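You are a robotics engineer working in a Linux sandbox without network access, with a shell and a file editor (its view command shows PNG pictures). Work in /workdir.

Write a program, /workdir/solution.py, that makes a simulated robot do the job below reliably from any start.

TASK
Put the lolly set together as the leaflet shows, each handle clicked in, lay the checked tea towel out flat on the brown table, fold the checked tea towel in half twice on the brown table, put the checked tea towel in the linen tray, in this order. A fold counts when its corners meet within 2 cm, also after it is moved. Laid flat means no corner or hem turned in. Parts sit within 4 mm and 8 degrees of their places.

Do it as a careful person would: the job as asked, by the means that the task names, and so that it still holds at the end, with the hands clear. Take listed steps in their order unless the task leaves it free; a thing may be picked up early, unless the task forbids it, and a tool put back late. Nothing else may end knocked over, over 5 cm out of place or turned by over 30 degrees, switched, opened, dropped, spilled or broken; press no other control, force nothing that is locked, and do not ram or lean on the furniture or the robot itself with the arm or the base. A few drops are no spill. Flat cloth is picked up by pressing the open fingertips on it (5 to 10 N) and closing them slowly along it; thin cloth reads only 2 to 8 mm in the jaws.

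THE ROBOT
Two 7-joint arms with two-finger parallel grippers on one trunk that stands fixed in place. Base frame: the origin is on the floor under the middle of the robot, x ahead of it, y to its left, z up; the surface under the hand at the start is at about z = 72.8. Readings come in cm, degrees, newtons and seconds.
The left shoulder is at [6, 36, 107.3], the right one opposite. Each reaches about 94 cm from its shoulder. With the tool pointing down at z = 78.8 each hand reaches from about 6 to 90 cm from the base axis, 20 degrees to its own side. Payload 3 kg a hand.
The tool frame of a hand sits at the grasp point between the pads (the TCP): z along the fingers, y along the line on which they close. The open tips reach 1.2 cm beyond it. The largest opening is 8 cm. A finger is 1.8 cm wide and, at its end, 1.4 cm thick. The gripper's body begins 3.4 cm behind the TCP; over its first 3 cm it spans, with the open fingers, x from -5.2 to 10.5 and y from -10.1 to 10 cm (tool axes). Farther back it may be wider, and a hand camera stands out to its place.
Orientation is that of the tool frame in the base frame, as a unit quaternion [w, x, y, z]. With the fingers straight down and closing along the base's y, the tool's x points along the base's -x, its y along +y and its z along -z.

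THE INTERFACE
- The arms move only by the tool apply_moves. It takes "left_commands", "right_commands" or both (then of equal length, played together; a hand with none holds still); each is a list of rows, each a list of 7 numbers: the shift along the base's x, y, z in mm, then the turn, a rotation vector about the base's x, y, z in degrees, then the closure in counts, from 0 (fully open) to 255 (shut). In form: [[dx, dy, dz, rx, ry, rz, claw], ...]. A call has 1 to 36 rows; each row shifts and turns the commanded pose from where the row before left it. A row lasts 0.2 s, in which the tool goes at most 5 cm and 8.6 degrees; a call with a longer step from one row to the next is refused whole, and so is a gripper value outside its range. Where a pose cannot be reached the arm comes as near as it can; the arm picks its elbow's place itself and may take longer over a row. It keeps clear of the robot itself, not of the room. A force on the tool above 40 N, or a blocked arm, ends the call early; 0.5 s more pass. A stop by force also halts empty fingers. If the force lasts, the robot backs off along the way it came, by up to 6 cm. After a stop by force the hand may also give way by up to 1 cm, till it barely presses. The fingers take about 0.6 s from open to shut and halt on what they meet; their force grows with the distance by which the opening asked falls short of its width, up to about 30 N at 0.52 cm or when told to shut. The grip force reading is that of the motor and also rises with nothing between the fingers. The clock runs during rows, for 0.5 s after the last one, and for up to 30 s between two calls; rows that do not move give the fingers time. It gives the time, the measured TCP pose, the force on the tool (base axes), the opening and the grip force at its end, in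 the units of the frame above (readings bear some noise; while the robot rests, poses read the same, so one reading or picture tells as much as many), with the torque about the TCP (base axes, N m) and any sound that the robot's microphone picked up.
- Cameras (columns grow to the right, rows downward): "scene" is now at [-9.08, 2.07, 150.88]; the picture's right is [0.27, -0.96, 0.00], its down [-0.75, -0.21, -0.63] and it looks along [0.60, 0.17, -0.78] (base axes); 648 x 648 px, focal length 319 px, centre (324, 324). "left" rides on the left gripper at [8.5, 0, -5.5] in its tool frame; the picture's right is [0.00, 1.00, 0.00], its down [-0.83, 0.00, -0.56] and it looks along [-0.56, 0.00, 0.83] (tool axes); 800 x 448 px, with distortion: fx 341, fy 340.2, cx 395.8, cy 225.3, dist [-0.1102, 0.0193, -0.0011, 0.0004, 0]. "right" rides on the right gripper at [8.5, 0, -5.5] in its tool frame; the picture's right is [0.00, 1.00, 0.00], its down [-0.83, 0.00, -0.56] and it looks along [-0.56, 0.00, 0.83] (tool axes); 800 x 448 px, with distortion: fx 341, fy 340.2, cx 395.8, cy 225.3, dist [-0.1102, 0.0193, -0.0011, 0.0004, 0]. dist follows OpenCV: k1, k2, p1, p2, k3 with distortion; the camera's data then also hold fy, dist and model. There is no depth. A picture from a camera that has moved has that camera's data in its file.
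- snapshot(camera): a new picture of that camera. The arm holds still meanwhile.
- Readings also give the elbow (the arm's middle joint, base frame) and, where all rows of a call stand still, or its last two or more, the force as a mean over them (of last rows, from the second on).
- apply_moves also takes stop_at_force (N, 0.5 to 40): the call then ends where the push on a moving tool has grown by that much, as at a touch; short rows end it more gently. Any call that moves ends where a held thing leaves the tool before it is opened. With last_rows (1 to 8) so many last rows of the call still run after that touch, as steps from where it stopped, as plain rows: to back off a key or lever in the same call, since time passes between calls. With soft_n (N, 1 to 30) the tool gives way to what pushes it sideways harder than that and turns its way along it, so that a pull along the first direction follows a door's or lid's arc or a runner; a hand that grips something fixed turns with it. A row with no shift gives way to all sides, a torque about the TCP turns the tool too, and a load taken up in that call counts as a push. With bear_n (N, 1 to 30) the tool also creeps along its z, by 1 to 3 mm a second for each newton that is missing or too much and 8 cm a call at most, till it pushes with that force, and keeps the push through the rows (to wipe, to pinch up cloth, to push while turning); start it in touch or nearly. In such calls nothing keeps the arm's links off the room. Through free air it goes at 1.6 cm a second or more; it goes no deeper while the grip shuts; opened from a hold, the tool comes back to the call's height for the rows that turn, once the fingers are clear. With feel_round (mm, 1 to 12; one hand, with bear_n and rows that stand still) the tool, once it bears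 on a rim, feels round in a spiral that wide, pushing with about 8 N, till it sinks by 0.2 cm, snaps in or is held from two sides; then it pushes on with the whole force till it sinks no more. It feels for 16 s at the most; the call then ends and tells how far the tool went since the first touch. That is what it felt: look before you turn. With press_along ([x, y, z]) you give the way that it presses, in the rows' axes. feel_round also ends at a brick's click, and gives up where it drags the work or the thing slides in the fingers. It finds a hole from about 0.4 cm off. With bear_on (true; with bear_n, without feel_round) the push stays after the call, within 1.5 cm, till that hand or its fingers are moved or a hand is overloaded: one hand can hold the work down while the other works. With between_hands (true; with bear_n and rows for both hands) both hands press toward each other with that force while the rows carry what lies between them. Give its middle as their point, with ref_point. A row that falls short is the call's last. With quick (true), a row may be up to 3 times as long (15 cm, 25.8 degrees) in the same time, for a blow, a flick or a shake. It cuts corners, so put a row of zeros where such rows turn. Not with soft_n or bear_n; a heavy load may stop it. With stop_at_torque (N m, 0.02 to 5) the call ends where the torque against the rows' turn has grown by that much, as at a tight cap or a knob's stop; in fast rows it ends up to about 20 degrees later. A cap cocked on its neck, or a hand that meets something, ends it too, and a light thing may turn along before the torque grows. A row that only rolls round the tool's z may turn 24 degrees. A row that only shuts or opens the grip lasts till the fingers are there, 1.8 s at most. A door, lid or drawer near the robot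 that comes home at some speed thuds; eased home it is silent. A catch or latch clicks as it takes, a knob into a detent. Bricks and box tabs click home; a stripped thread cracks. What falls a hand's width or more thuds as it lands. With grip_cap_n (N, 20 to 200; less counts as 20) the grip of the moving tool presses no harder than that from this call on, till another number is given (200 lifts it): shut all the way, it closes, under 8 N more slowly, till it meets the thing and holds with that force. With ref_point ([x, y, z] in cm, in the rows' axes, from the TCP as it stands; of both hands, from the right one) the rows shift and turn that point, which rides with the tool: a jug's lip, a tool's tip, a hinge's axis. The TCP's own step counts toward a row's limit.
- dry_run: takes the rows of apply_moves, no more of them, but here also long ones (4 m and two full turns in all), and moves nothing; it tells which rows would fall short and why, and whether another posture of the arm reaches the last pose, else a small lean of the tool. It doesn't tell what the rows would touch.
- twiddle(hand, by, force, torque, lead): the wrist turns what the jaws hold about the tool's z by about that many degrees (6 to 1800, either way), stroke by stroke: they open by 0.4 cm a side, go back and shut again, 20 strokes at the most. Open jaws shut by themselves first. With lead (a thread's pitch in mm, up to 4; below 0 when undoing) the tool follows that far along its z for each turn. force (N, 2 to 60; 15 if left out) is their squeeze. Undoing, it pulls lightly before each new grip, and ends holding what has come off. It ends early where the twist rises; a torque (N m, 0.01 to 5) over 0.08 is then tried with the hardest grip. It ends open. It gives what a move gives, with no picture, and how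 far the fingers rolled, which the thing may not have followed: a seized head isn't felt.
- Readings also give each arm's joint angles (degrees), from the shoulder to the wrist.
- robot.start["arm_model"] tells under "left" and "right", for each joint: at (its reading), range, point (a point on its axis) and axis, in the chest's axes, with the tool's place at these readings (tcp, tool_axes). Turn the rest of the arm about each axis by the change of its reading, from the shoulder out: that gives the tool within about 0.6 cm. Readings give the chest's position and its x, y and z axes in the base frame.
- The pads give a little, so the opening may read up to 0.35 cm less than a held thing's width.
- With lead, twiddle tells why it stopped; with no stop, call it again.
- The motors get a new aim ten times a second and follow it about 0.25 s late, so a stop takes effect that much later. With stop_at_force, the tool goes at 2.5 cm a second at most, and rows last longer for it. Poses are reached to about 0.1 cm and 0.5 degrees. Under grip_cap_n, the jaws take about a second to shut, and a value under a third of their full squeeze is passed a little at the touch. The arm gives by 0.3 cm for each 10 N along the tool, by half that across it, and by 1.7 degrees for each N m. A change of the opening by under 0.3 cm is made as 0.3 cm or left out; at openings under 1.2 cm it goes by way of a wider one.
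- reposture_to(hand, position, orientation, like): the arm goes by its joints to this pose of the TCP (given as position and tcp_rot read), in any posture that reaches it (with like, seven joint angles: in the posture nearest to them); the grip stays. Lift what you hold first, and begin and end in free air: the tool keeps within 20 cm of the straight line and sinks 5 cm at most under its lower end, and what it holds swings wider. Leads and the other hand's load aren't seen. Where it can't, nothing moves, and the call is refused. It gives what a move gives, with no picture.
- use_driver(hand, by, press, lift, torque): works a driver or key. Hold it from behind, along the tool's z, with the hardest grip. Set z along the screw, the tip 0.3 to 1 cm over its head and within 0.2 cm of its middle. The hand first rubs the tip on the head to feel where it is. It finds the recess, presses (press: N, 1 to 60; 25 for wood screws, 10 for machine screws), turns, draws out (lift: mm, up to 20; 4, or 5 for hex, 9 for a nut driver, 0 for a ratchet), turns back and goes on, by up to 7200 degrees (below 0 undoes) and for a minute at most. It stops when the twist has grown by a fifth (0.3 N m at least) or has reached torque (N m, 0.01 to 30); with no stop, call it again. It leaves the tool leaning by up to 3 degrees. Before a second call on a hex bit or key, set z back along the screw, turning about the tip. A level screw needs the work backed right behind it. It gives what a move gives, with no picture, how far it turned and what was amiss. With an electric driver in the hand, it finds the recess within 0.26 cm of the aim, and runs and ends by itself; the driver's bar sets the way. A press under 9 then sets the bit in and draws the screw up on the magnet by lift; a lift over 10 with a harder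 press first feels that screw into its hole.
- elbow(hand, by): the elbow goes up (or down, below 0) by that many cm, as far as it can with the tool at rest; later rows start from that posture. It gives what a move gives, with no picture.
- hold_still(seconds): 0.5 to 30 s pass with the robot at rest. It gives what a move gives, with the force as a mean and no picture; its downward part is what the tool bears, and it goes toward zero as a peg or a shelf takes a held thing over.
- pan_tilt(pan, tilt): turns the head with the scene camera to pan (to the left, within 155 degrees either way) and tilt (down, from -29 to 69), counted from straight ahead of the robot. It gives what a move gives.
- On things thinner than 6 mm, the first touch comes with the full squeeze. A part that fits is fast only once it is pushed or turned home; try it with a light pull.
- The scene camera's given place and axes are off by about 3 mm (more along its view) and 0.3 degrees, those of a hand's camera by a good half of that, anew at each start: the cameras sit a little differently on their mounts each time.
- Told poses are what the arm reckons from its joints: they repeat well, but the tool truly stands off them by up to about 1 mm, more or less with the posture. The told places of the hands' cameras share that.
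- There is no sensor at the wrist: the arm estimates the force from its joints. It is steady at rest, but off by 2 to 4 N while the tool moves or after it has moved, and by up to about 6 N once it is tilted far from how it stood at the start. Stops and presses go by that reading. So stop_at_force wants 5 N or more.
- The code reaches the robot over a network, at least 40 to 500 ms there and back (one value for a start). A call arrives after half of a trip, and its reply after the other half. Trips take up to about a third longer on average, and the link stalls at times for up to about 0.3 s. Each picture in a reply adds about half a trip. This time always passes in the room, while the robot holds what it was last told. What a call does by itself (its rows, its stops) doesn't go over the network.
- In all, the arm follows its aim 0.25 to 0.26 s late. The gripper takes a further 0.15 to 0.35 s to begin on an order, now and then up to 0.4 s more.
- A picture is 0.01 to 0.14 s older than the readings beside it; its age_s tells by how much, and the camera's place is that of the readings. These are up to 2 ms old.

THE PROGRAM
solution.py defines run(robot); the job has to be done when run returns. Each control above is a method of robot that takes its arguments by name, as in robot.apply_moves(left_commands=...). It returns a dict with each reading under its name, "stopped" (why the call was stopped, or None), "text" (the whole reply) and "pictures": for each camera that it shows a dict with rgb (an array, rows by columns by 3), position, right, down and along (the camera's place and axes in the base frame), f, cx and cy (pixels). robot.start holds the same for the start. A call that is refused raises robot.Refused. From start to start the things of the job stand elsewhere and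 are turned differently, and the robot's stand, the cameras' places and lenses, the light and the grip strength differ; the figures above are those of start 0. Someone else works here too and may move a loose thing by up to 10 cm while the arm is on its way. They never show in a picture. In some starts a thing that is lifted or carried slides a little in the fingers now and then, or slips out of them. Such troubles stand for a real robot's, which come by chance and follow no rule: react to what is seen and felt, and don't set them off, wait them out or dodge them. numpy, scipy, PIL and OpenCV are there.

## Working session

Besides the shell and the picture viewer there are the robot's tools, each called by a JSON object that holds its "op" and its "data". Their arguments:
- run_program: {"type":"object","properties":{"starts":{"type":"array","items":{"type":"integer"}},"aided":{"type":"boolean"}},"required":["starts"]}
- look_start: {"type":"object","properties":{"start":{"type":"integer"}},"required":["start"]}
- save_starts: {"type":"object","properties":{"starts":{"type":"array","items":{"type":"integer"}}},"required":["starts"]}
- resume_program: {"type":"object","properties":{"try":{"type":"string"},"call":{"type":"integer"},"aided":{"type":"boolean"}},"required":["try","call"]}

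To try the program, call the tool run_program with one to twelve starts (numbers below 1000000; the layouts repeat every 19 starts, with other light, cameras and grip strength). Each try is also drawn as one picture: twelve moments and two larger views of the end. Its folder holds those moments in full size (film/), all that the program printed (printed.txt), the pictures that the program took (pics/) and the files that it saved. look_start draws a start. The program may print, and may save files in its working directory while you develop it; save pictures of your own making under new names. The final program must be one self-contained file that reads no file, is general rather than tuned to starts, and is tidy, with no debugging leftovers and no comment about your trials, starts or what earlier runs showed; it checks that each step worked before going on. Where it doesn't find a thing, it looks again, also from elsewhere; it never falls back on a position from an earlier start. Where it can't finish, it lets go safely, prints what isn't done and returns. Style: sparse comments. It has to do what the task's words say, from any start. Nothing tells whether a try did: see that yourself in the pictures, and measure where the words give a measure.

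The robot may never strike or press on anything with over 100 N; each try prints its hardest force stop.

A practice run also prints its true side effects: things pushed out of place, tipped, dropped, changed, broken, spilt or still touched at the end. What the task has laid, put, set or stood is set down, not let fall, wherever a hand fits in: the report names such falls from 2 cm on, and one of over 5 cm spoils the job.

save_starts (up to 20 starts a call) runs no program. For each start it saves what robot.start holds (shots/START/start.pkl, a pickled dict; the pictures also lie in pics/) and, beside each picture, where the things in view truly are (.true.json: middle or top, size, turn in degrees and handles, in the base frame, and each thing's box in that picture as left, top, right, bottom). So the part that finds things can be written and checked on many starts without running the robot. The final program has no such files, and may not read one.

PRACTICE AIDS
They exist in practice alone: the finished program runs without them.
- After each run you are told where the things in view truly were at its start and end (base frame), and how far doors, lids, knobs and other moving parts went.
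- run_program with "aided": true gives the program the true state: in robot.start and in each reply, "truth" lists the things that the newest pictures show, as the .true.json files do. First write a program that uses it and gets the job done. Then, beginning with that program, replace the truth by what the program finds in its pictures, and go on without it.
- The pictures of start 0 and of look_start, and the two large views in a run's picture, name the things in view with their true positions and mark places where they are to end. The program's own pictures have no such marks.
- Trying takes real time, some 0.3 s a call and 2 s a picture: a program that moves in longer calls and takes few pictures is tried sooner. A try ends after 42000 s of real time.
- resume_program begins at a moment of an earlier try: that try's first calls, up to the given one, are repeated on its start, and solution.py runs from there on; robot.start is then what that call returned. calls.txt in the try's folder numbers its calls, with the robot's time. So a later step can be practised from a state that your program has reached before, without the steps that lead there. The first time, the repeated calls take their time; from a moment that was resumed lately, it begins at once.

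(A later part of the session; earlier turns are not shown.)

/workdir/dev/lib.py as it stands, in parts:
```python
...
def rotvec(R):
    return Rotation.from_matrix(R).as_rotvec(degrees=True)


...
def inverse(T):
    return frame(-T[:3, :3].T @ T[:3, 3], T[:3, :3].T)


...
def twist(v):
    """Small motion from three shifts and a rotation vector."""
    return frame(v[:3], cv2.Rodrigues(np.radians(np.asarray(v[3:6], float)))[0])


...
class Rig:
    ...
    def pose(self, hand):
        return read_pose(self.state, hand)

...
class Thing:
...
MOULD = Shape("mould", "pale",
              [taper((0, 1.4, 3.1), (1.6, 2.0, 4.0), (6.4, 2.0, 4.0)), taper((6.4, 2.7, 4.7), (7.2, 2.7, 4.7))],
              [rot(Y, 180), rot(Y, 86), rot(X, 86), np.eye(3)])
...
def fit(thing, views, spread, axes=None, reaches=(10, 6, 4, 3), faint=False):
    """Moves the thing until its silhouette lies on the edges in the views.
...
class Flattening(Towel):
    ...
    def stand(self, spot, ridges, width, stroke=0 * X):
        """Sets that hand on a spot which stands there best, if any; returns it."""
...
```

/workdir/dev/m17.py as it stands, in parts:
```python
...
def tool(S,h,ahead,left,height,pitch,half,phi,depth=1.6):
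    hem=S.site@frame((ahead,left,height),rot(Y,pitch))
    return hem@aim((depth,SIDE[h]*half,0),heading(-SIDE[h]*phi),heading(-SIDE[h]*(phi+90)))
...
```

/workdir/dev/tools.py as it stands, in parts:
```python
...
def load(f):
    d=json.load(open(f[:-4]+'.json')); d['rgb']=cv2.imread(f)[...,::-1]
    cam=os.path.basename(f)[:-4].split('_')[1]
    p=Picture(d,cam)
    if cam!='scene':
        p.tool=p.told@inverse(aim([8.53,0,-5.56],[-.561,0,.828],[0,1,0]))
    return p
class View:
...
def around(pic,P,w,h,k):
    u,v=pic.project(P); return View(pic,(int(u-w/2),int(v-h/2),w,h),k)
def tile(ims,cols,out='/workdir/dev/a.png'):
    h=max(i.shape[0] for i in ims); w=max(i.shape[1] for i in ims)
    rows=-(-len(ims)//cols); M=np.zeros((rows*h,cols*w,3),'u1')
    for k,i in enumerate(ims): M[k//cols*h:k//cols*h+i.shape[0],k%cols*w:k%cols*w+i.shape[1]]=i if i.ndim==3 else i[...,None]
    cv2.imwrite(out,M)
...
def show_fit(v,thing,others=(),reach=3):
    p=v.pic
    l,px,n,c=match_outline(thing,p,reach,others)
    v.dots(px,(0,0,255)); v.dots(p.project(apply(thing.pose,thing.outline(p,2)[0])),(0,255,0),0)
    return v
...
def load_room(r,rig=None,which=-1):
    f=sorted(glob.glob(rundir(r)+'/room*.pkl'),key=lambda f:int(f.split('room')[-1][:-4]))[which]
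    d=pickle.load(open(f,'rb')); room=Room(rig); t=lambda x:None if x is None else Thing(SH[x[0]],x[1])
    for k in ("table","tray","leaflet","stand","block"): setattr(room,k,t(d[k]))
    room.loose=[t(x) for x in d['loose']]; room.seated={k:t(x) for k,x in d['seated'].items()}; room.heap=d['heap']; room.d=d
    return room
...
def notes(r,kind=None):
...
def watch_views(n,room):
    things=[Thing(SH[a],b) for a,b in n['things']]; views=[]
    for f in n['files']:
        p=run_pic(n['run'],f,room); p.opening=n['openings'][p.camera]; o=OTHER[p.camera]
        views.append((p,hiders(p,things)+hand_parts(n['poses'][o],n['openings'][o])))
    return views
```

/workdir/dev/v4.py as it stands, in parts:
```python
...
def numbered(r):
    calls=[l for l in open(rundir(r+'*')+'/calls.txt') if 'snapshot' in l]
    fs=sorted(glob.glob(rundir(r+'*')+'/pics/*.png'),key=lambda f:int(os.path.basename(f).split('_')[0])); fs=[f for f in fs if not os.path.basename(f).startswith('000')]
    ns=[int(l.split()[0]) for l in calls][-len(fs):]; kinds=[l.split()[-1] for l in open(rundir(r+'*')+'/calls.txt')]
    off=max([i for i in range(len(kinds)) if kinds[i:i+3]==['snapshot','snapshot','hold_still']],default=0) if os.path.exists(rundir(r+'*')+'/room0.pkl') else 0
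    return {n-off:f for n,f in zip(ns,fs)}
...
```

```bash
cd /workdir; echo "== 0"; grep -v -E "high|  stand|travel" runs/098_start0/log.txt | grep -B14 -m1 "no mould" | cut -c1-210; echo "== 11"; grep -v -E "high|  stand|travel|meet|pick look" runs/098_start11/log.txt | grep -B8 -A14 -m1 "does not sit" | cut -c1-230; echo "== 10"; grep -E "home|lean|felt| in " runs/098_start10/log.txt | cut -c1-150
```

```text
== 0
[86 163s 192r]   watch right 0.9 [ 0.06 -0.01  0.02] [-0.18 -0.46  0.42] (0, 0, 0)
[88 164s 194r]   watch right 0.93 [-0.01 -0.01  0.02] [-0.14 -0.05 -0.04] (0, 0, 0)
[90 168s 197r]   in [-0.01  0.04  0.43] [-0.6  1.2  0.6] False
[92 171s 200r]   home [ 0.01  0.02 -0.06] [0.4 0.1 1.3] stopped in r
[94 174s 204r] fill 2 cost 0.83
[94 174s 204r]   pick right [ 56.58 -20.88  76.36] [0.  0.  1.7] [0. 0. 1.] 2.0
[96 181s 208r]   pick look 0.98 [ 0.03 -0.07 -0.  ]
[98 185s 211r]   pick look 1.0 [ 0.06 -0.07  0.02]
[100 188s 213r]   closed right 1.92 2.0 [ 1.3 -0.1  2.5]
[101 190s 216r]   meet right 0.44 [64.    2.    6.81] rim 25 [ 0.  -1.3  4.5] [0. 1. 0.]
[102 192s 219r] TROUBLE a move was stopped: stopped in row 5 (right hand): the held thing left the tool; the commanded pose is now the measured one
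[115 210s 234r] stock [1, 0] s[55.7 -8.5]0 b[ 70.  -14.1]0 f[40.6 -8. ]180 h[ 74.9 -30.7]106 h[ 52.1 -34.5]106 h[ 62.8 -33.8]106 m[ 58.3 -19.2]86 72.86
[115 210s 234r]   lean 1 0.51
[115 210s 234r]   lean 0 0.56
[115 210s 236r] TROUBLE no mould is within reach
== 11
[186 354s 441r]   watch left 0.65 [ 0.04  0.02 -0.11] [-0.16 -0.64 -0.15] (-0.7, -0.5, -18)
[189 360s 451r]   closed right 0.9 0.9 [-3.7 -0.2  1.5]
[193 369s 463r]   watch right 0.74 [ 0.4   0.02 -0.18] [ -0.32 -15.55  -0.33] (0, 0, -18)
[195 371s 465r]   watch right 0.73 [ 0.09 -0.01 -0.08] [-0.77 -2.68 -0.63] (0, 0, 0)
[199 376s 473r]   in [0.09 0.07 5.14] [-0.6  0.4  2.9] True
[200 390s 494r]   felt [-0.52  0.13  1.73] the right tool went since the first touch: [-0.59, 0.04, -3.42] | stopped in row 2 (right hand): it sank and bears again, or is held from two sides; the commanded pose is now the measured
[201 406s 519r]   felt plug [-0.8  -0.31  0.59] the right tool went since the first touch: [-0.26, -0.52, -0.86] | heard: snap | stopped in row 2 (right hand): it sank and bears again, or is held from two sides; the commanded pose
[201 406s 519r]   home [-0.8  -0.31  0.59] [-2.7  0.1  2.6] the right to
[201 406s 519r] TROUBLE the handle does not sit in its place
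[207 419s 537r]   put down right [55.45 -3.16 77.67] [55.5  -3.11 80.32] [-0.58 -0.32 -0.75]
[210 424s 541r] PARK escape
[211 425s 543r] PARK escape
[221 443s 560r] stock [3, 2, 0] s[ 61.1 -23.2]0 b[ 72.8 -19.2]0 f[40.6 -0.6]180 h[ 53.  -42.2]106 m[51.2 -5.6]86 73.82
[225 451s 571r] stock [3, 2, 0] s[ 61.1 -23.2]0 b[ 72.9 -19.2]0 f[40.6 -0.6]180 h[ 53.  -42.2]106 m[51.2 -5.7]86 73.82
[229 460s 585r] stock [3, 2, 0] s[ 61.1 -23.2]0 b[ 72.8 -19.2]0 f[40.6 -0.6]180 h[ 53.  -42.1]106 m[51.2 -5.7]86 73.82
[233 473s 615r] stock [3, 2, 0] s[ 61.1 -23.2]0 b[ 72.8 -19.2]0 f[40.6 -0.6]180 h[ 53.  -42.1]106 m[51.2 -5.6]86 73.82
[233 473s 615r]   lean 3 0.86
[233 473s 615r]   lean 2 0.46
[233 473s 617r]   pick left [51.17 -5.63 75.95] [0.  1.5 2.6] [-0. -1.  0.] 2.0
[240 494s 631r]   closed left 2.0 2.0 [ 0.5 -0.1  0.7]
[241 495s 632r] TROUBLE a mould has to be put down where there is more room
[246 505s 644r]   put down left [59.24 -4.77 77.32] [59.3  -4.74 77.3 ] [ 0.04  0.06 -1.  ]
[257 521s 665r] stock [3, 2, 0] s[ 61.1 -23.2]0 b[ 72.8 -19.2]0 f[40.6 -0.6]180 h[ 53.  -42.2]106 m[60.  -3.9]86 73.82
== 10
[55 108s 137r]   in [-0.08  0.09  0.37] [ 0.6 -1.6 -0.6] False
[57 113s 142r]   home [-0.   -0.    0.01] [ 2.2 -1.7 -1.1] stopped in r
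[91 181s 217r]   in [0.04 0.05 0.4 ] [-1.8 -4.5  0.2] False
[93 186s 222r]   home [ 0.02  0.03 -0.08] [-0.7 -1.5 -2.4] stopped in r
[126 254s 298r]   in [ 0.01 -0.    0.37] [ 0.4 -0.1  0.1] False
[128 258s 303r]   home [ 0.03 -0.01  0.01] [-0.3 -2.6 -0.9] stopped in r
[162 326s 371r]   in [0.05 0.07 0.4 ] [ 0.8 -1.6 -1.4] False
[163 331s 377r]   home [ 0.36 -0.07 -0.11] [-0.6 -2.5 -0.5] heard: snap 
[196 396s 453r]   in [0.06 0.03 0.39] [-0.5 -1.3 -1.1] False
[197 401s 460r]   home [ 0.18 -0.04  0.06] [ 0.6 -0.1  2.1] heard: snap 
[224 454s 506r]   lean 4 1.42
[224 454s 506r]   lean 3 0.85
[224 454s 506r]   lean 2 2.04
[257 520s 579r]   in [-0.04 -0.05  0.39] [ 0.4  0.2 -1.7] False
[258 524s 585r]   home [ 0.14 -0.13  0.02] [ 0.3 -1.1  2.1] heard: snap 
[292 625s 780r]   in [0.11 0.   0.36] [-1.4 -0.3 -2.2] False
[294 630s 785r]   home [ 0.03 -0.06 -0.09] [-1.  -2.3 -0.8] stopped in r
[302 641s 795r]   lean 5 1.18
[302 641s 795r]   lean 4 1.46
[302 641s 795r]   lean 3 1.19
[315 673s 813r] felt -0.23 -0.25 [36.65 14.08 72.97]
[327 704s 856r] pinch right w [8.] touch [0.15] lean [(0, 0)] [0.4]
[340 742s 982r] pinch left w [6.] touch [-0.03] lean [(0, 0)] [0.25]
[356 796s 1134r] pinch right w [6.6] touch [-0.03] lean [(0, 0)] [0.29]
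[373 849s 1298r] pinch right w [6.4] touch [0.] lean [(0, 0)] [0.19]
[393 896s 1389r]    stand left [-14.35 -19.83] cost 0.0 lean 0 touch 0.14
[399 911s 1421r]    stand left [-14.37  25.35] cost 0.7 lean 0 touch 0.29
[417 958s 1501r]    stand left [-3.63 13.68] cost 0.7 lean 12 touch 0.09
[434 1008s 1574r]    stand left [ 11.09 -20.79] cost 0.3 lean 12 touch 0.10
[442 1026s 1602r]    stand left [-12.31 -16.92] cost 0.0 lean 0 touch 0.10
[449 1046s 1630r]    stand left [-11.47  21.88] cost 1.1 lean 35 touch 0.12
[456 1065s 1655r]    stand left [-9.05 14.83] cost 0.3 lean 0 touch 0.16
[478 1122s 1749r] pinch left right w [5. 5.] touch [0.16 0.18] lean [(0, 0), (24, 0)] [0.24, 0.26]
[489 1157s 1818r]    stand left [-5.   17.43] cost 1.0 lean 24 touch 0.12
[497 1177s 1845r]    stand left [ -5.   -26.56] cost 0.0 lean 0 touch 0.14
[517 1237s 1943r] pinch left right w [5. 5.] touch [0.17 0.16] lean [(0, 0), (12, 0)] [0.28, 0.29]
[527 1272s 2023r]    stand left [-5.   23.03] cost 1.1 lean 35 touch 0.13
[534 1292s 2057r]    stand left [ -5.   -23.03] cost 0.0 lean 0 touch 0.14
[544 1317s 2094r]    stand left [ 4.59 18.47] cost 0.0 lean 0 touch 0.11
[551 1336s 2118r]    stand left [  5.38 -22.77] cost 0.0 lean 0 touch 0.12
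[559 1354s 2138r]    stand left [-13.79 -16.34] cost 0.0 lean 0 touch 0.10
[566 1372s 2165r]    stand left [-14.44  22.92] cost 1.0 lean 24 touch 0.14
[573 1388s 2184r]    stand left [-15.74  20.17] cost 0.8 lean 12 touch 0.12
[588 1432s 2256r] pinch left right w [5. 5.] touch [0.15 0.18] lean [(0, 0), (0, 0)] [0.28, 0.28]
[599 1465s 2324r]    stand left [-5.   17.81] cost 1.1 lean 35 touch 0.12
[606 1484s 2353r]    stand left [ -5.   -26.74] cost 0.0 lean 0 touch 0.14
[616 1509s 2384r]    stand left [ 2.42 14.32] cost 1.2 lean 12 touch 0.10
[624 1531s 2412r]    stand left [ 10.37 -23.35] cost 0.0 lean 0 touch 0.19
[631 1548s 2435r]    stand left [-12.48 -23.27] cost 0.0 lean 0 touch 0.20
[638 1565s 2452r]    stand left [-13.3   22.66] cost 1.1 lean 24 touch 0.13
[645 1584s 2469r]    stand left [ -7.9 -19. ] cost 0.0 lean 0 touch 0.10
[652 1600s 2494r]    stand left [-11.8   12.69] cost 0.5 lean 12 touch 0.10
[675 1665s 2593r] pinch left right w [5. 5.] touch [0.21 0.16] lean [(0, 0), (12, 0)] [0.24, 1.22]
[687 1701s 2659r]    stand left [-5.   13.79] cost 1.0 lean 24 touch 0.11
[694 1718s 2692r]    stand left [ -5.   -27.46] cost 0.0 lean 0 touch 0.12
[709 1757s 2752r] pinch left w [7.2] touch [-0.03] lean [(0, 0)] [0.28]
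[721 1800s 2856r] pinch right w [8.] touch [-0.02] lean [(0, 0)] [0.32]
[738 1857s 3000r] pinch left w [6.6] touch [-0.02] lean [(24, 0)] [0.28]
[757 1902s 3085r]    stand left [-14.   -20.05] cost 0.0 lean 0 touch 0.14
[763 1919s 3122r]    stand left [-15.09  24.74] cost 0.7 lean 0 touch 0.22
[781 1968s 3188r]    stand left [-4.63 13.34] cost 0.5 lean 12 touch 0.09
[798 2019s 3263r]    stand left [  7.9  -20.25] cost 0.0 lean 0 touch 0.24
[806 2038s 3286r]    stand left [-11.71 -16.79] cost 0.0 lean 0 touch 0.11
[813 2056s 3309r]    stand left [-11.1   21.55] cost 1.1 lean 12 touch 0.12
[820 2077s 3332r]    stand left [-7.61 15.73] cost 0.4 lean 0 touch 0.13
[835 2118s 3393r] pinch left right w [5. 5.] touch [0.17 0.22] lean [(0, 0), (24, 0)] [0.43, 1.2]
[847 2155s 3471r]    stand left [-5.   16.93] cost 1.0 lean 24 touch 0.11
[854 2174s 3501r]    stand left [ -5.   -27.44] cost 0.0 lean 0 touch 0.16
[873 2225s 3583r]    stand left [-8.35 15.96] cost 0.9 lean 24 touch 0.10
[889 2272s 3649r]    stand left [  6.92 -20.25] cost 0.0 lean 0 touch 0.12
[896 2291s 3670r]    stand left [-15.35  22.08] cost 1.2 lean 24 touch 0.12
[905 2319s 3694r]    stand right [-11.9   -2.41] cost 0.0 lean 0 touch 0.13
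[913 2343s 3721r]    stand left [-12.08  14.45] cost 0.6 lean 0 touch 0.20
[930 2384s 3774r] pinch right w [6.4] touch [0.] lean [(0, 0)] [0.32]
[943 2426s 3890r] pinch left w [6.] touch [-0.03] lean [(0, 0)] [0.31]
[960 2482s 4048r] pinch left w [7.2] touch [-0.02] lean [(24, 0)] [0.25]
[979 2527s 4129r]    stand left [-14.22 -20.35] cost 0.0 lean 0 touch 0.17
[985 2543s 4151r]    stand left [-15.09  24.78] cost 0.7 lean 0 touch 0.16
[1003 2591s 4209r]    stand left [-1.71 16.52] cost 1.8 lean 24 touch 0.11
[1020 2640s 4267r]    stand left [ 10.91 -19.72] cost 0.0 lean 0 touch 0.11
[1028 2658s 4289r]    stand left [-13.62 -19.33] cost 0.0 lean 0 touch 0.15
[1035 2675s 4310r]    stand left [-10.42  22.15] cost 1.0 lean 24 touch 0.13
[1042 2693s 4328r]    stand left [-7.68 16.51] cost 0.4 lean 0 touch 0.14
[1065 2758s 4437r] pinch left right w [5. 5.] touch [0.16 0.18] lean [(0, 0), (0, 0)] [0.28, 0.25]
[1076 2795s 4507r]    stand left [-5.   17.09] cost 1.0 lean 24 touch 0.12
[1083 2814s 4537r]    stand left [ -5.   -25.38] cost 0.0 lean 0 touch 0.13
[1102 2865s 4605r]    stand left [-4.03 10.37] cost 1.5 lean 24 touch 0.10
[1119 2915s 4673r]    stand left [ 13.32 -23.81] cost 0.3 lean 12 touch 0.07
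[1126 2932s 4694r]    stand left [ -9.13 -23.09] cost 0.0 lean 0 touch 0.11
[1133 2950s 4714r]    stand left [-14.02  21.57] cost 1.3 lean 24 touch -0.02
[1142 2979s 4739r]    stand right [-9.9   7.65] cost 0.3 lean 12 touch 0.13
[1150 3004s 4770r]    stand left [-10.54  11.9 ] cost 0.4 lean 12 touch 0.09
[1172 3067s 4882r] pinch left right w [5. 5.] touch [0.16 0.21] lean [(0, 0), (0, 0)] [0.25, 0.26]
[1183 3104s 4956r]    stand left [-5.   13.12] cost 1.0 lean 24 touch 0.09
[1190 3122s 4977r]    stand left [ -5.   -29.48] cost 0.0 lean 0 touch 0.12
[1200 3147s 5006r]    stand left [ 8.06 14.26] cost 0.0 lean 0 touch 0.11
[1207 3166s 5037r]    stand left [ 14.07 -25.5 ] cost 0.3 lean 12 touch 0.12
[1215 3185s 5055r]    stand left [-8.13 13.55] cost 0.8 lean 24 touch 0.11
[1231 3229s 5116r]    stand left [  1.18 -21.41] cost 2.1 lean 24 touch 0.14
[1248 3276s 5177r]    stand left [ -2.96 -19.45] cost 0.0 lean 0 touch 0.12
[1276 3358s 5313r] pinch left right w [5. 5.] touch [0.28 0.18] lean [(0, 0), (12, 0)] [0.0, 0.24]
[1277 3358s 5314r] TROUBLE the towel is not in the left hand -17.0,-26.2,0.0 10.4,-23.7,0.0 6.6,26.5,0.2 -21.0,25.1,0.0 0.89 tcp
```

```bash
cd /workdir/dev; cat > w9.py <<'E'
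from v4 import *
ims=[]
for a in sys.argv[3:]:
    r,cs=a.split(':'); num=numbered(r)
    for c in cs.split(','):
        k=max(k for k in num if k<=int(c)); p=load(num[k]); W=int(sys.argv[2])
        im=View(p,(100,0,597,448) if p.camera!='scene' else (0,80,648,486),W/(597 if p.camera!='scene' else 648)).im; cv2.putText(im,f'{r[9:]} c{k}',(4,14),0,.45,(0,255,255)); ims.append(im)
tile(ims,int(sys.argv[1]))
E
python3 w9.py 4 440 098_start0:111,113,115 098_start11:185,186,193,195 098_start10:302; grep -E "^\[(1[67][0-9]|18[0-9]) " ../runs/098_start11/log.txt | grep -E "watch|closed|meet" | cut -c1-150
```

```text
[161 303s 383r]   watch right 0.82 [-0.1   0.02  0.13] [ 0.37  5.26 -0.16] (0, 0, 0)
[172 327s 405r]   closed right 2.11 2.2 [-1.4  1.7  0.6]
[173 328s 407r]   meet right 0.0 [66.   4.   6.9] rim 35 [ 0.   -0.27  2.07] [0.   0.91 0.42]
[177 337s 418r]   watch right 0.62 [ 0.08 -0.01 -0.09] [0.24 0.55 1.26] (-0.7, -0.5, -18)
[180 342s 422r]   closed left 0.3 0.3 [0.2 0.9 1.3]
[182 346s 428r]   meet left 0.0 [66.    4.    7.92] rim 32 [0.  0.  6.8] [ 0.  0. -1.]
[186 354s 441r]   watch left 0.65 [ 0.04  0.02 -0.11] [-0.16 -0.64 -0.15] (-0.7, -0.5, -18)
[189 360s 451r]   closed right 0.9 0.9 [-3.7 -0.2  1.5]
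```

View /workdir/dev/a.png

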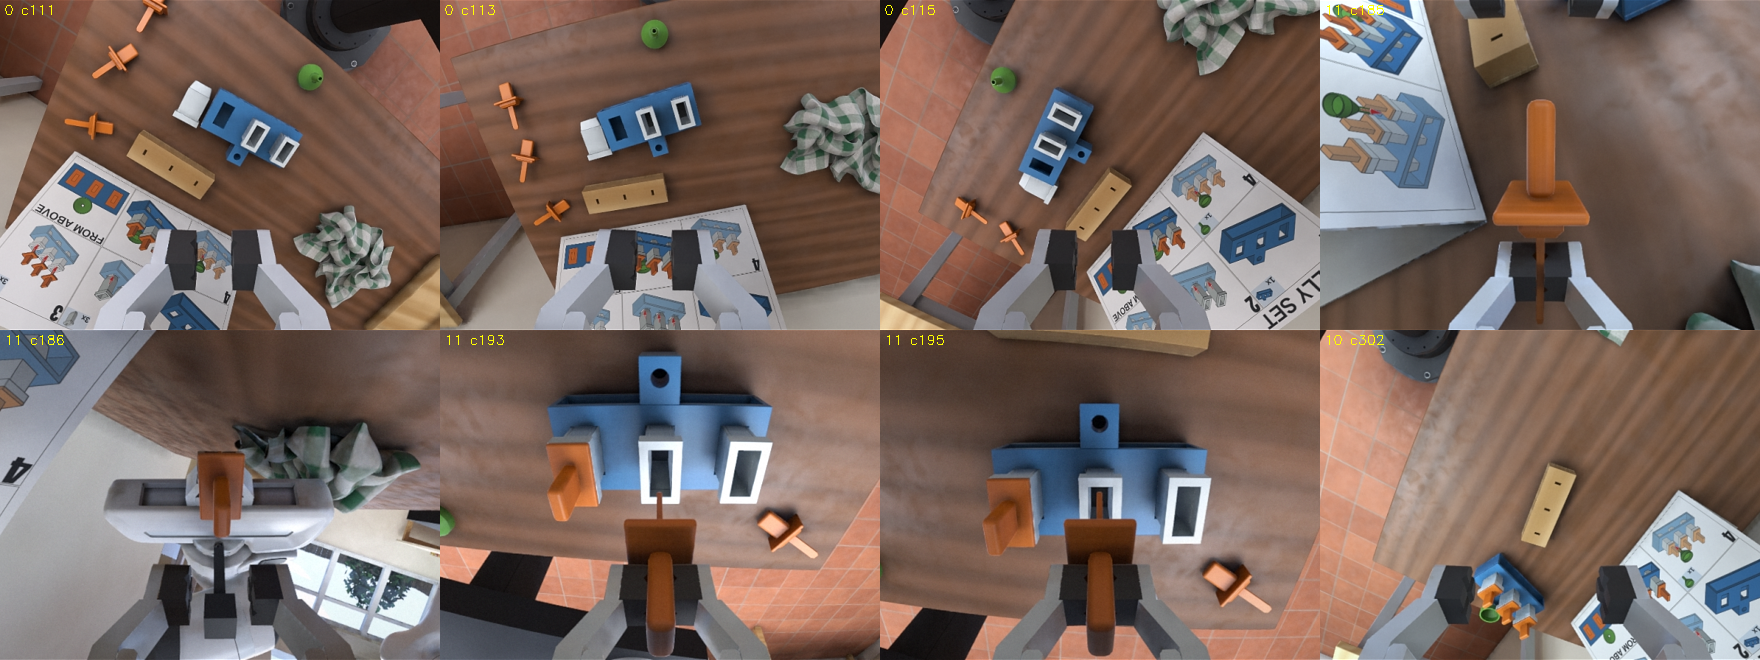

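```bash
cd /workdir/dev; cat ../runs/0[89]*/log.txt | grep "  watch" | awk '{print $5, int($6*20)/20}' | sort | uniq -c | tr '\n' ';'; cat > w10.py <<'E'
from v4 import *
r='098_start10'; room=load_room(r); num=numbered(r); ims=[]
for k in sorted(num):
    p=load(num[k])
    if 296<=k<=303 and p.camera!='scene': ims.append(around(p,room.stand.middle+3*Z,160,160,2.2).im)
ks=[k for k in sorted(num) if 'scene' in num[k] and k>303]
for k in [ks[0],ks[3],ks[len(ks)//4],ks[len(ks)//2],ks[-1]]:
    p=load(num[k]); im=around(p,room.stand.middle+3*Z,80,80,4.4).im; cv2.putText(im,str(k),(4,14),0,.45,(0,255,255)); ims.append(im)
tile(ims,4)
E
python3 w10.py; grep -E "^\[(29[0-9]|30[0-9]) " ../runs/098_start10/log.txt | cut -c1-120; grep "slide stand" ../runs/098_start10/log.txt
```

```text
      4 left 0.5;      4 left 0.55;      8 left 0.6;     12 left 0.65;     15 left 0.7;     21 left 0.75;     29 left 0.8;     31 left 0.85;     12 left 0.9;     25 left 0.95;      6 left 1;      2 right 0.45;      4 right 0.5;      9 right 0.55;     14 right 0.6;     18 right 0.65;     42 right 0.7;     83 right 0.75;     83 right 0.8;     49 right 0.85;     47 right 0.9;    139 right 0.95;[290 621s 776r]   watch right 0.68 [-0.06 -0.01  0.  ] [-0.12  0.59 -0.01] (-0.7, -0.5, -18)
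[290 621s 776r]   stand 0.74 [ 0.04 -0.01  0.  ] 0.15
[292 625s 780r]   in [0.11 0.   0.36] [-1.4 -0.3 -2.2] False
[294 630s 785r]   home [ 0.03 -0.06 -0.09] [-1.  -2.3 -0.8] stopped in r
[302 641s 795r] stock [6, 5, 4, 3, 2, 1, 0] s[ 78.5 -24.3]0 b[70.  -2.6]0 72.97
[302 641s 795r]   lean 5 1.18
[302 641s 795r]   lean 4 1.46
[302 641s 795r]   lean 3 1.19
[302 641s 795r] room 25.57
[304 648s 799r] ASSEMBLED
[306 650s 801r] tray shares [0.75 0.75]
[306 650s 801r] tray [52.26 76.02 72.97] 30.32 [(None, -60.0)]
```

View /workdir/dev/a.png

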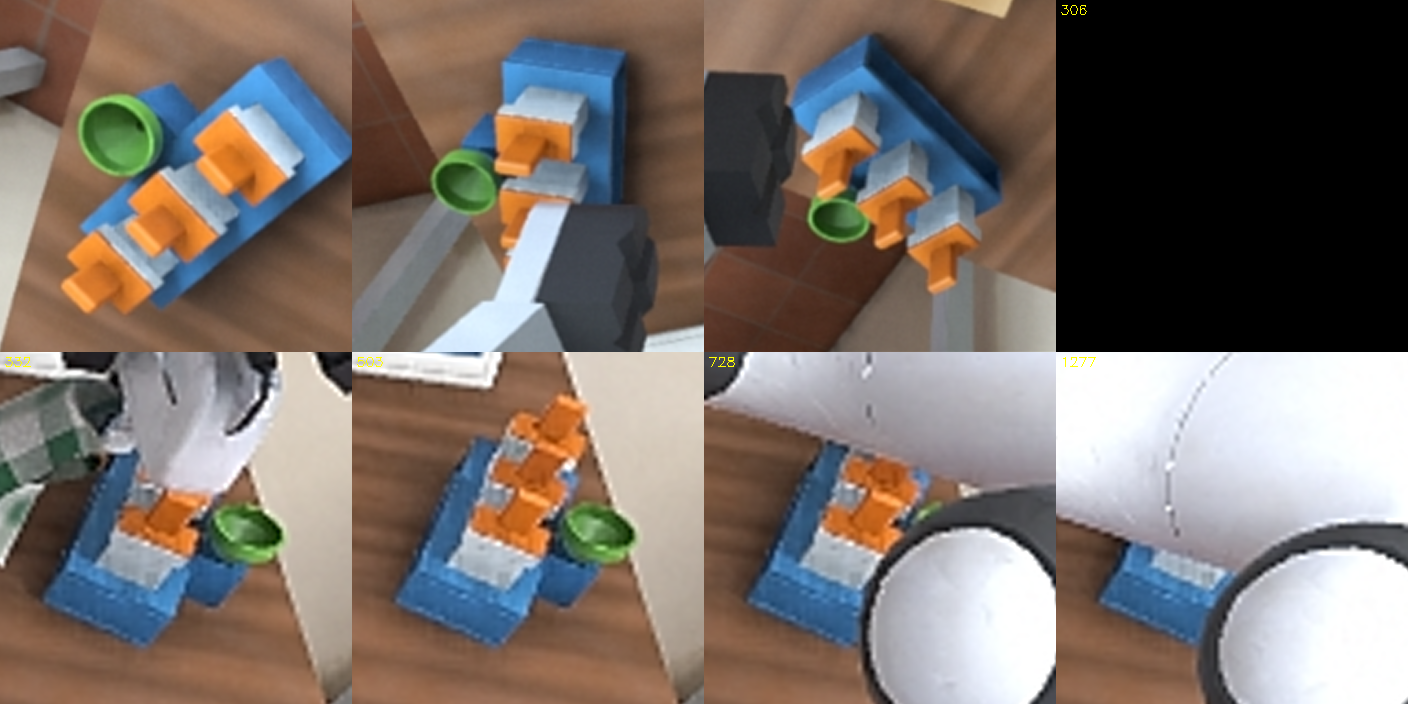

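```bash
cd /workdir/dev; sed -n 88,110p tools.py; cat ../src/14_fit.py; sed -n 1,169p ../src/10_vision.py | grep -v "^$" | head -90
```

```text
def watch_views(n,room):
    things=[Thing(SH[a],b) for a,b in n['things']]; views=[]
    for f in n['files']:
        p=run_pic(n['run'],f,room); p.opening=n['openings'][p.camera]; o=OTHER[p.camera]
        views.append((p,hiders(p,things)+hand_parts(n['poses'][o],n['openings'][o])))
    return views
# ---------------------------------------------------------------- fitting shapes to pictures

def match_outline(thing, picture, reach, others=(), faint=False):
    """Pairs points of the thing's silhouette with the colour edges found within `reach` pixels."""
    local, outward = thing.outline(picture)
    points = apply(thing.pose, local)
    pixels = picture.project(points)
    keep = picture.inside(pixels, 4) & (picture.depth(points) > 2)
    for other in others:
        if other is not thing and keep.any():
            behind_too = other.shape.colour == thing.shape.colour
            keep[keep] = other.entry(picture.eye, points[keep], 0.15) > (1e3 if behind_too else 1.0)
    if not keep.any():
        return np.zeros((0, 3)), np.zeros((0, 2)), np.zeros((0, 2)), 0
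    local, pixels = local[keep], pixels[keep]
    normals = unit(picture.project(apply(thing.pose, local + 0.02 * outward[keep])) - pixels)
    steps = np.arange(-reach - 4, reach + 4.1, 0.5)
    lines = pixels[:, None] + steps[:, None] * normals[:, None]
    profile = sample(picture.rgb, lines).astype(np.float32)
    alike = ndimage.uniform_filter1d(sample(colour_map(picture, thing.shape.colour), lines), 3, axis=1)
    drop = alike[:, 5:-11] - alike[:, 11:-5]
    if faint:
        shade = ndimage.uniform_filter1d(np.log(profile + 10), 3, axis=1)
        drop = np.maximum(drop, alike[:, 5:-11] * np.tanh(norm(shade[:, 5:-11] - shade[:, 11:-5]) / 0.22) * 0.9)
    best = (drop * (1 - 0.35 * np.abs(steps[8:-8]) / reach)).argmax(1)
    rows = np.arange(len(best))
    window = profile[rows[:, None], best[:, None] + np.arange(2, 15)]
    change = window[:, :2].mean(1) - window[:, -2:].mean(1)
    slope = np.maximum(((window[:, :-1] - window[:, 1:]) * change[:, None]).sum(-1), 0)
    slope = np.maximum(slope - 0.3 * slope.max(1, keepdims=True), 0) + 1e-6
    offset = steps[best + 8] + slope @ np.arange(-2.75, 3, 0.5) / slope.sum(1)
    good = drop[rows, best] > 0.4
    return local[good], (pixels + offset[:, None] * normals)[good], normals[good], len(good)


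def fit(thing, views, spread, axes=None, reaches=(10, 6, 4, 3), faint=False):
    """Moves the thing until its silhouette lies on the edges in the views.

    A view is a picture with the things that may hide this one. `spread` is the expected error of
    the pose, as shifts and turns in the frame `axes`; a zero holds that freedom fixed. Returns the
    share of the silhouette that lies on an edge.
    """
    axes = frame(thing.middle) if axes is None else axes
    first = inverse(axes) @ thing.pose
    basis = np.diag(np.asarray(spread, float))[np.nonzero(spread)]
    state, errors, total = np.zeros(len(basis)), np.zeros(0), 0

    def residuals(v, matches):
        pose = axes @ twist(v @ basis) @ first
        return np.concatenate([((picture.project(apply(pose, local)) - pixels) * normals).sum(1)
                               for (picture, _), (local, pixels, normals, _) in zip(views, matches)])

    for reach in reaches:
        matches = [match_outline(thing, picture, reach, others, faint) for picture, others in views]
        total = sum(m[3] for m in matches)
        if sum(len(m[0]) for m in matches) < 8:
            return 0.0
        state, errors = robust_solve(lambda v: residuals(v, matches), state, reach / 4, 60)
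        thing.pose = axes @ twist(state @ basis) @ first
    return float(ramp(np.abs(errors), 3.0, 1.0).sum() / total)


def robust_solve(residuals, state, scale, trust):
    """Gauss-Newton with outliers weighed down and a unit prior on the state."""
    unit_steps = np.eye(len(state))
    for widen in (3, 2, 1, 1, 1):
        errors = residuals(state)
        J = np.column_stack([(residuals(state + 1e-3 * e) - errors) * 1e3 for e in unit_steps])
        weight = min(4, trust / len(errors)) / (1 + (errors / (scale * widen)) ** 2)
        state = state - np.linalg.solve(J.T @ (weight[:, None] * J) + unit_steps, J.T @ (weight * errors) + state)
    return state, residuals(state)


def calibrate_mount(pictures):
    """How a hand camera truly sits, from where it sees the pads of its own fingers."""
    spread = np.array([0.15, 0.15, 0.25, 0.05, 0.05, 0.2])
    state = np.zeros(6)

    def residuals(v, matches):
        for picture in pictures:
            picture.pose = picture.told @ twist(v * spread)
        return np.concatenate([((picture.project(apply(pad.pose, local)) - pixels) * normals).sum(1)
                               for picture, pad, (local, pixels, normals, _) in matches])

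    for reach in (14, 8, 4, 3):
        matches = [(p, pad, match_outline(pad, p, reach)) for p in pictures for pad in fingers(p.tool, p.opening, PAD)]
        state, errors = robust_solve(lambda v: residuals(v, matches), state, reach / 4, 2000)
    return twist(state * spread), float((np.abs(errors) < 1.5).sum() / sum(m[2][3] for m in matches))


# ---------------------------------------------------------------- colours
def ramp(value, off, on):
    return np.clip((value - off) / (on - off), 0, 1)
def tints(rgb):
    """Log ratios red/green and green/blue, and the brightness."""
    rgb = rgb.astype(np.float32)
    ln = np.log(rgb + 6)
    return ln[..., 0] - ln[..., 1], ln[..., 1] - ln[..., 2], rgb.max(-1)
def brownness(a, b):
    return ramp(a, 0.08, 0.14) * ramp(b - a, 0.1, 0.04) * ramp(a + b, 1.0, 0.85) * ramp(a - b, 0.2, 0.14)
def backdrop(rgb):
    """The table's colour all over the picture, with its sheen and the cast of the light."""
    small = cv2.resize(rgb, None, fx=0.125, fy=0.125, interpolation=cv2.INTER_AREA).astype(np.float32)
    brown, log = brownness(*tints(small)[:2])[..., None], np.log(small + 6)
    level = ((log * brown).sum((0, 1)) + 30 * (log.mean() + [0.3, 0, -0.26])) / (brown.sum() + 30)
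    for reach in (12, 5, 4):
        weight = brown * np.exp(-((log - level).mean(-1, keepdims=True) / 0.4) ** 2)
        level = ((cv2.GaussianBlur(log * weight, (0, 0), reach) + 0.03 * level)
                 / (cv2.GaussianBlur(weight, (0, 0), reach)[..., None] + 0.03))
    return cv2.resize(np.exp(level).astype(np.float32) - 6, rgb.shape[1::-1])
def colour_map(picture, colour):
    """How much each pixel looks like one of the colours of the job, from 0 to 1."""
    if colour not in picture.cache:
        a, b, light = tints(cv2.GaussianBlur(picture.rgb, (0, 0), 0.6))
        a0, b0, light0 = tints(backdrop(picture.rgb))
        da, db, lighter = a - a0, b - b0, np.log((light + 6) / (light0 + 6))
        grey = ramp((a + b) / (a0 + b0), 0.62, 0.36) * ramp(light, 25, 45)
        deep = ramp(da + db + 0.4 * np.maximum(lighter, 0), 0.28, 0.5) * ramp(da, 0.02, 0.1) * ramp(light, 30, 55)
        washed_out = ramp(lighter, 0.19, 0.29) * ramp(da - 0.35 * db, -0.075, -0.04) * ramp(light, 150, 180)
        picture.cache.update(
            orange=np.maximum(deep, washed_out) * ramp(db - da, -0.08, -0.01),
            blue=ramp(a + b, -0.2, -0.45) * ramp(b, 0.0, -0.12),
            green=ramp(a, 0.05, -0.2) * ramp(b + 0.5 * a, 0.2, 0.4),
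            pale=grey * ramp(a + b, -0.6, -0.35) * ramp(b - a, 0.3, 0.18),
            check=ramp(b - a, 0.12, 0.2) * ramp(a, -0.04, -0.09) * ramp(b + a, 0.25, 0.15) * ramp(b, -0.06, -0.01),
            cloth=grey * ramp(b, -0.2, -0.12) * ramp(b, 0.5, 0.4),
            wood=ramp(db - da, 0.07, 0.13) * ramp(da, 0.12, 0.05) * ramp(db, -0.06, -0.01) * ramp(da, -0.35, -0.25),
            brown=brownness(a, b),
            black=ramp(light, 80, 50))
    return picture.cache[colour]
# ---------------------------------------------------------------- shapes
class Hull:
    """A convex solid."""
    def __init__(self, corners):
        self.corners = np.asarray(corners, float)
        hull = ConvexHull(self.corners)
        self.planes, face = np.unique(hull.equations.round(6), axis=0, return_inverse=True)
        face = face.ravel()
        edges = [(*np.delete(hull.simplices[i], k), face[i], face[j])
                 for i, near in enumerate(hull.neighbors) for k, j in enumerate(near) if face[i] < face[j]]
        self.edges, self.faces = np.hsplit(np.array(edges), 2)
    def distance(self, points):
        """Signed distance, which near edges errs on the short side."""
        return (points @ self.planes[:, :3].T + self.planes[:, 3]).max(-1)
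    def entry(self, eye, points, grow):
        """Where the line from the eye (0) through each point (1) enters the solid; inf if it misses."""
        height = self.planes[:, :3] @ eye + self.planes[:, 3] - grow
        rate = (points - eye) @ self.planes[:, :3].T
        cut = -height / np.where(np.abs(rate) < 1e-9, 1e-9, rate)
        near, far = np.where(rate < 0, cut, -np.inf).max(1), np.where(rate >= 0, cut, np.inf).min(1)
        return np.where((near < far) & (far > 0), near, np.inf)
    def outline(self, eye, spacing):
        """Points on the silhouette and the outward direction at each."""
        facing = self.planes[:, :3] @ eye + self.planes[:, 3] > 0
        a, b = self.corners[self.edges[facing[self.faces[:, 0]] != facing[self.faces[:, 1]]].T]
        outward = unit(np.cross(b - a, a - eye))
        outward *= np.sign(((a - self.corners.mean(0)) * outward).sum(1, keepdims=True))
        counts = np.maximum(1, np.round(norm(np.cross(b - a, unit(a - eye))) / spacing)).astype(int)
        edge = np.repeat(np.arange(len(a)), counts)
        share = (np.arange(len(edge)) - (np.cumsum(counts) - counts)[edge] + 0.5) / counts[edge]
        return a[edge] + share[:, None] * (b - a)[edge], outward[edge]
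def box(low, high):
    return Hull(list(itertools.product(*zip(low, high))))
def taper(*levels):
    """Solid through rectangles given as (z, width in x, width in y)."""
    return Hull([(i * wx / 2, j * wy / 2, z) for z, wx, wy in levels for i in (-1, 1) for j in (-1, 1)])
def turned(*levels):
    """Solid through circles given as (z, diameter)."""
    return Hull([heading(a) * d / 2 + z * Z for z, d in levels for a in np.arange(0, 360, 18)])
class Shape:
    def __init__(self, name, colour, hulls, rests=(), grain=0.6):
        self.name, self.colour, self.hulls = name, colour, hulls
        self.corners = np.vstack([h.corners for h in hulls])
        self.middle = (self.corners.min(0) + self.corners.max(0)) / 2
        self.radius = norm(self.corners - self.middle).max()
        self.rests = [self.resting(R) for R in rests or [np.eye(3)]]
        skin = []
        for hull in hulls:
            for a, b, c in hull.corners[ConvexHull(hull.corners).simplices]:
                n = int(1.5 * max(norm(b - a), norm(c - a), norm(c - b)) / grain) + 1
```

```bash
cd /workdir/dev; cat > w11.py <<'E'
from v4 import *
r='098_start11'; room=load_room(r,which=0); ims=[]
for n in notes(r,'watch'):
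  if n['call'] in (159,161,193,195):
    views=watch_views(n,room); tool=views[0][0].tool; shape=SH[n['shape']]; res=[]
    for x,z,turn in list(itertools.product((0, 0.7, -0.7), (0, 0.7, -0.5), (0, 18, -18))):
        part=Thing(shape,tool@twist([x,0,z,0,turn,0])@inverse(n['hold']))
        s=fit(part,views,(0.3,0.08,0.3,1.5,6,1.5),tool,(14,8,5,3),shape is MOULD); slip=inverse(tool)@part.pose@n['hold']
        res.append((s,part,slip,(x,z,turn)))
    for s,part,slip,seed in (res[0],max(res,key=lambda r:r[0])):
        print(n['call'],round(s,2),seed,slip[:3,3],rotvec(slip[:3,:3]))
        v=View(views[0][0],(300,170,200,260),2); show_fit(v,part,views[0][1]); ims.append(v.im)
tile(ims,4)
E
python3 w11.py
```

```text
159 0.69 (0, 0, 0) [-0.02  0.01  0.08] [-0.41 -2.41 -0.15]
159 0.8 (0.7, -0.5, -18) [ 0.21  0.01 -0.17] [ -0.42 -11.23  -0.22]
161 0.82 (0, 0, 0) [-0.1   0.02  0.13] [ 0.37  5.26 -0.16]
161 0.83 (-0.7, 0.7, -18) [-0.08  0.02  0.09] [ 0.36  2.93 -0.12]
193 0.61 (0, 0, 0) [0.08 0.01 0.1 ] [-0.38 -3.45 -0.13]
193 0.74 (0.7, 0.7, -18) [ 0.27  0.01 -0.08] [ -0.16 -11.12  -0.03]
195 0.73 (0, 0, 0) [ 0.09 -0.01 -0.08] [-0.77 -2.68 -0.63]
195 0.79 (-0.7, 0.7, 18) [-0.31 -0.    0.45] [-0.01 14.96  0.17]
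```

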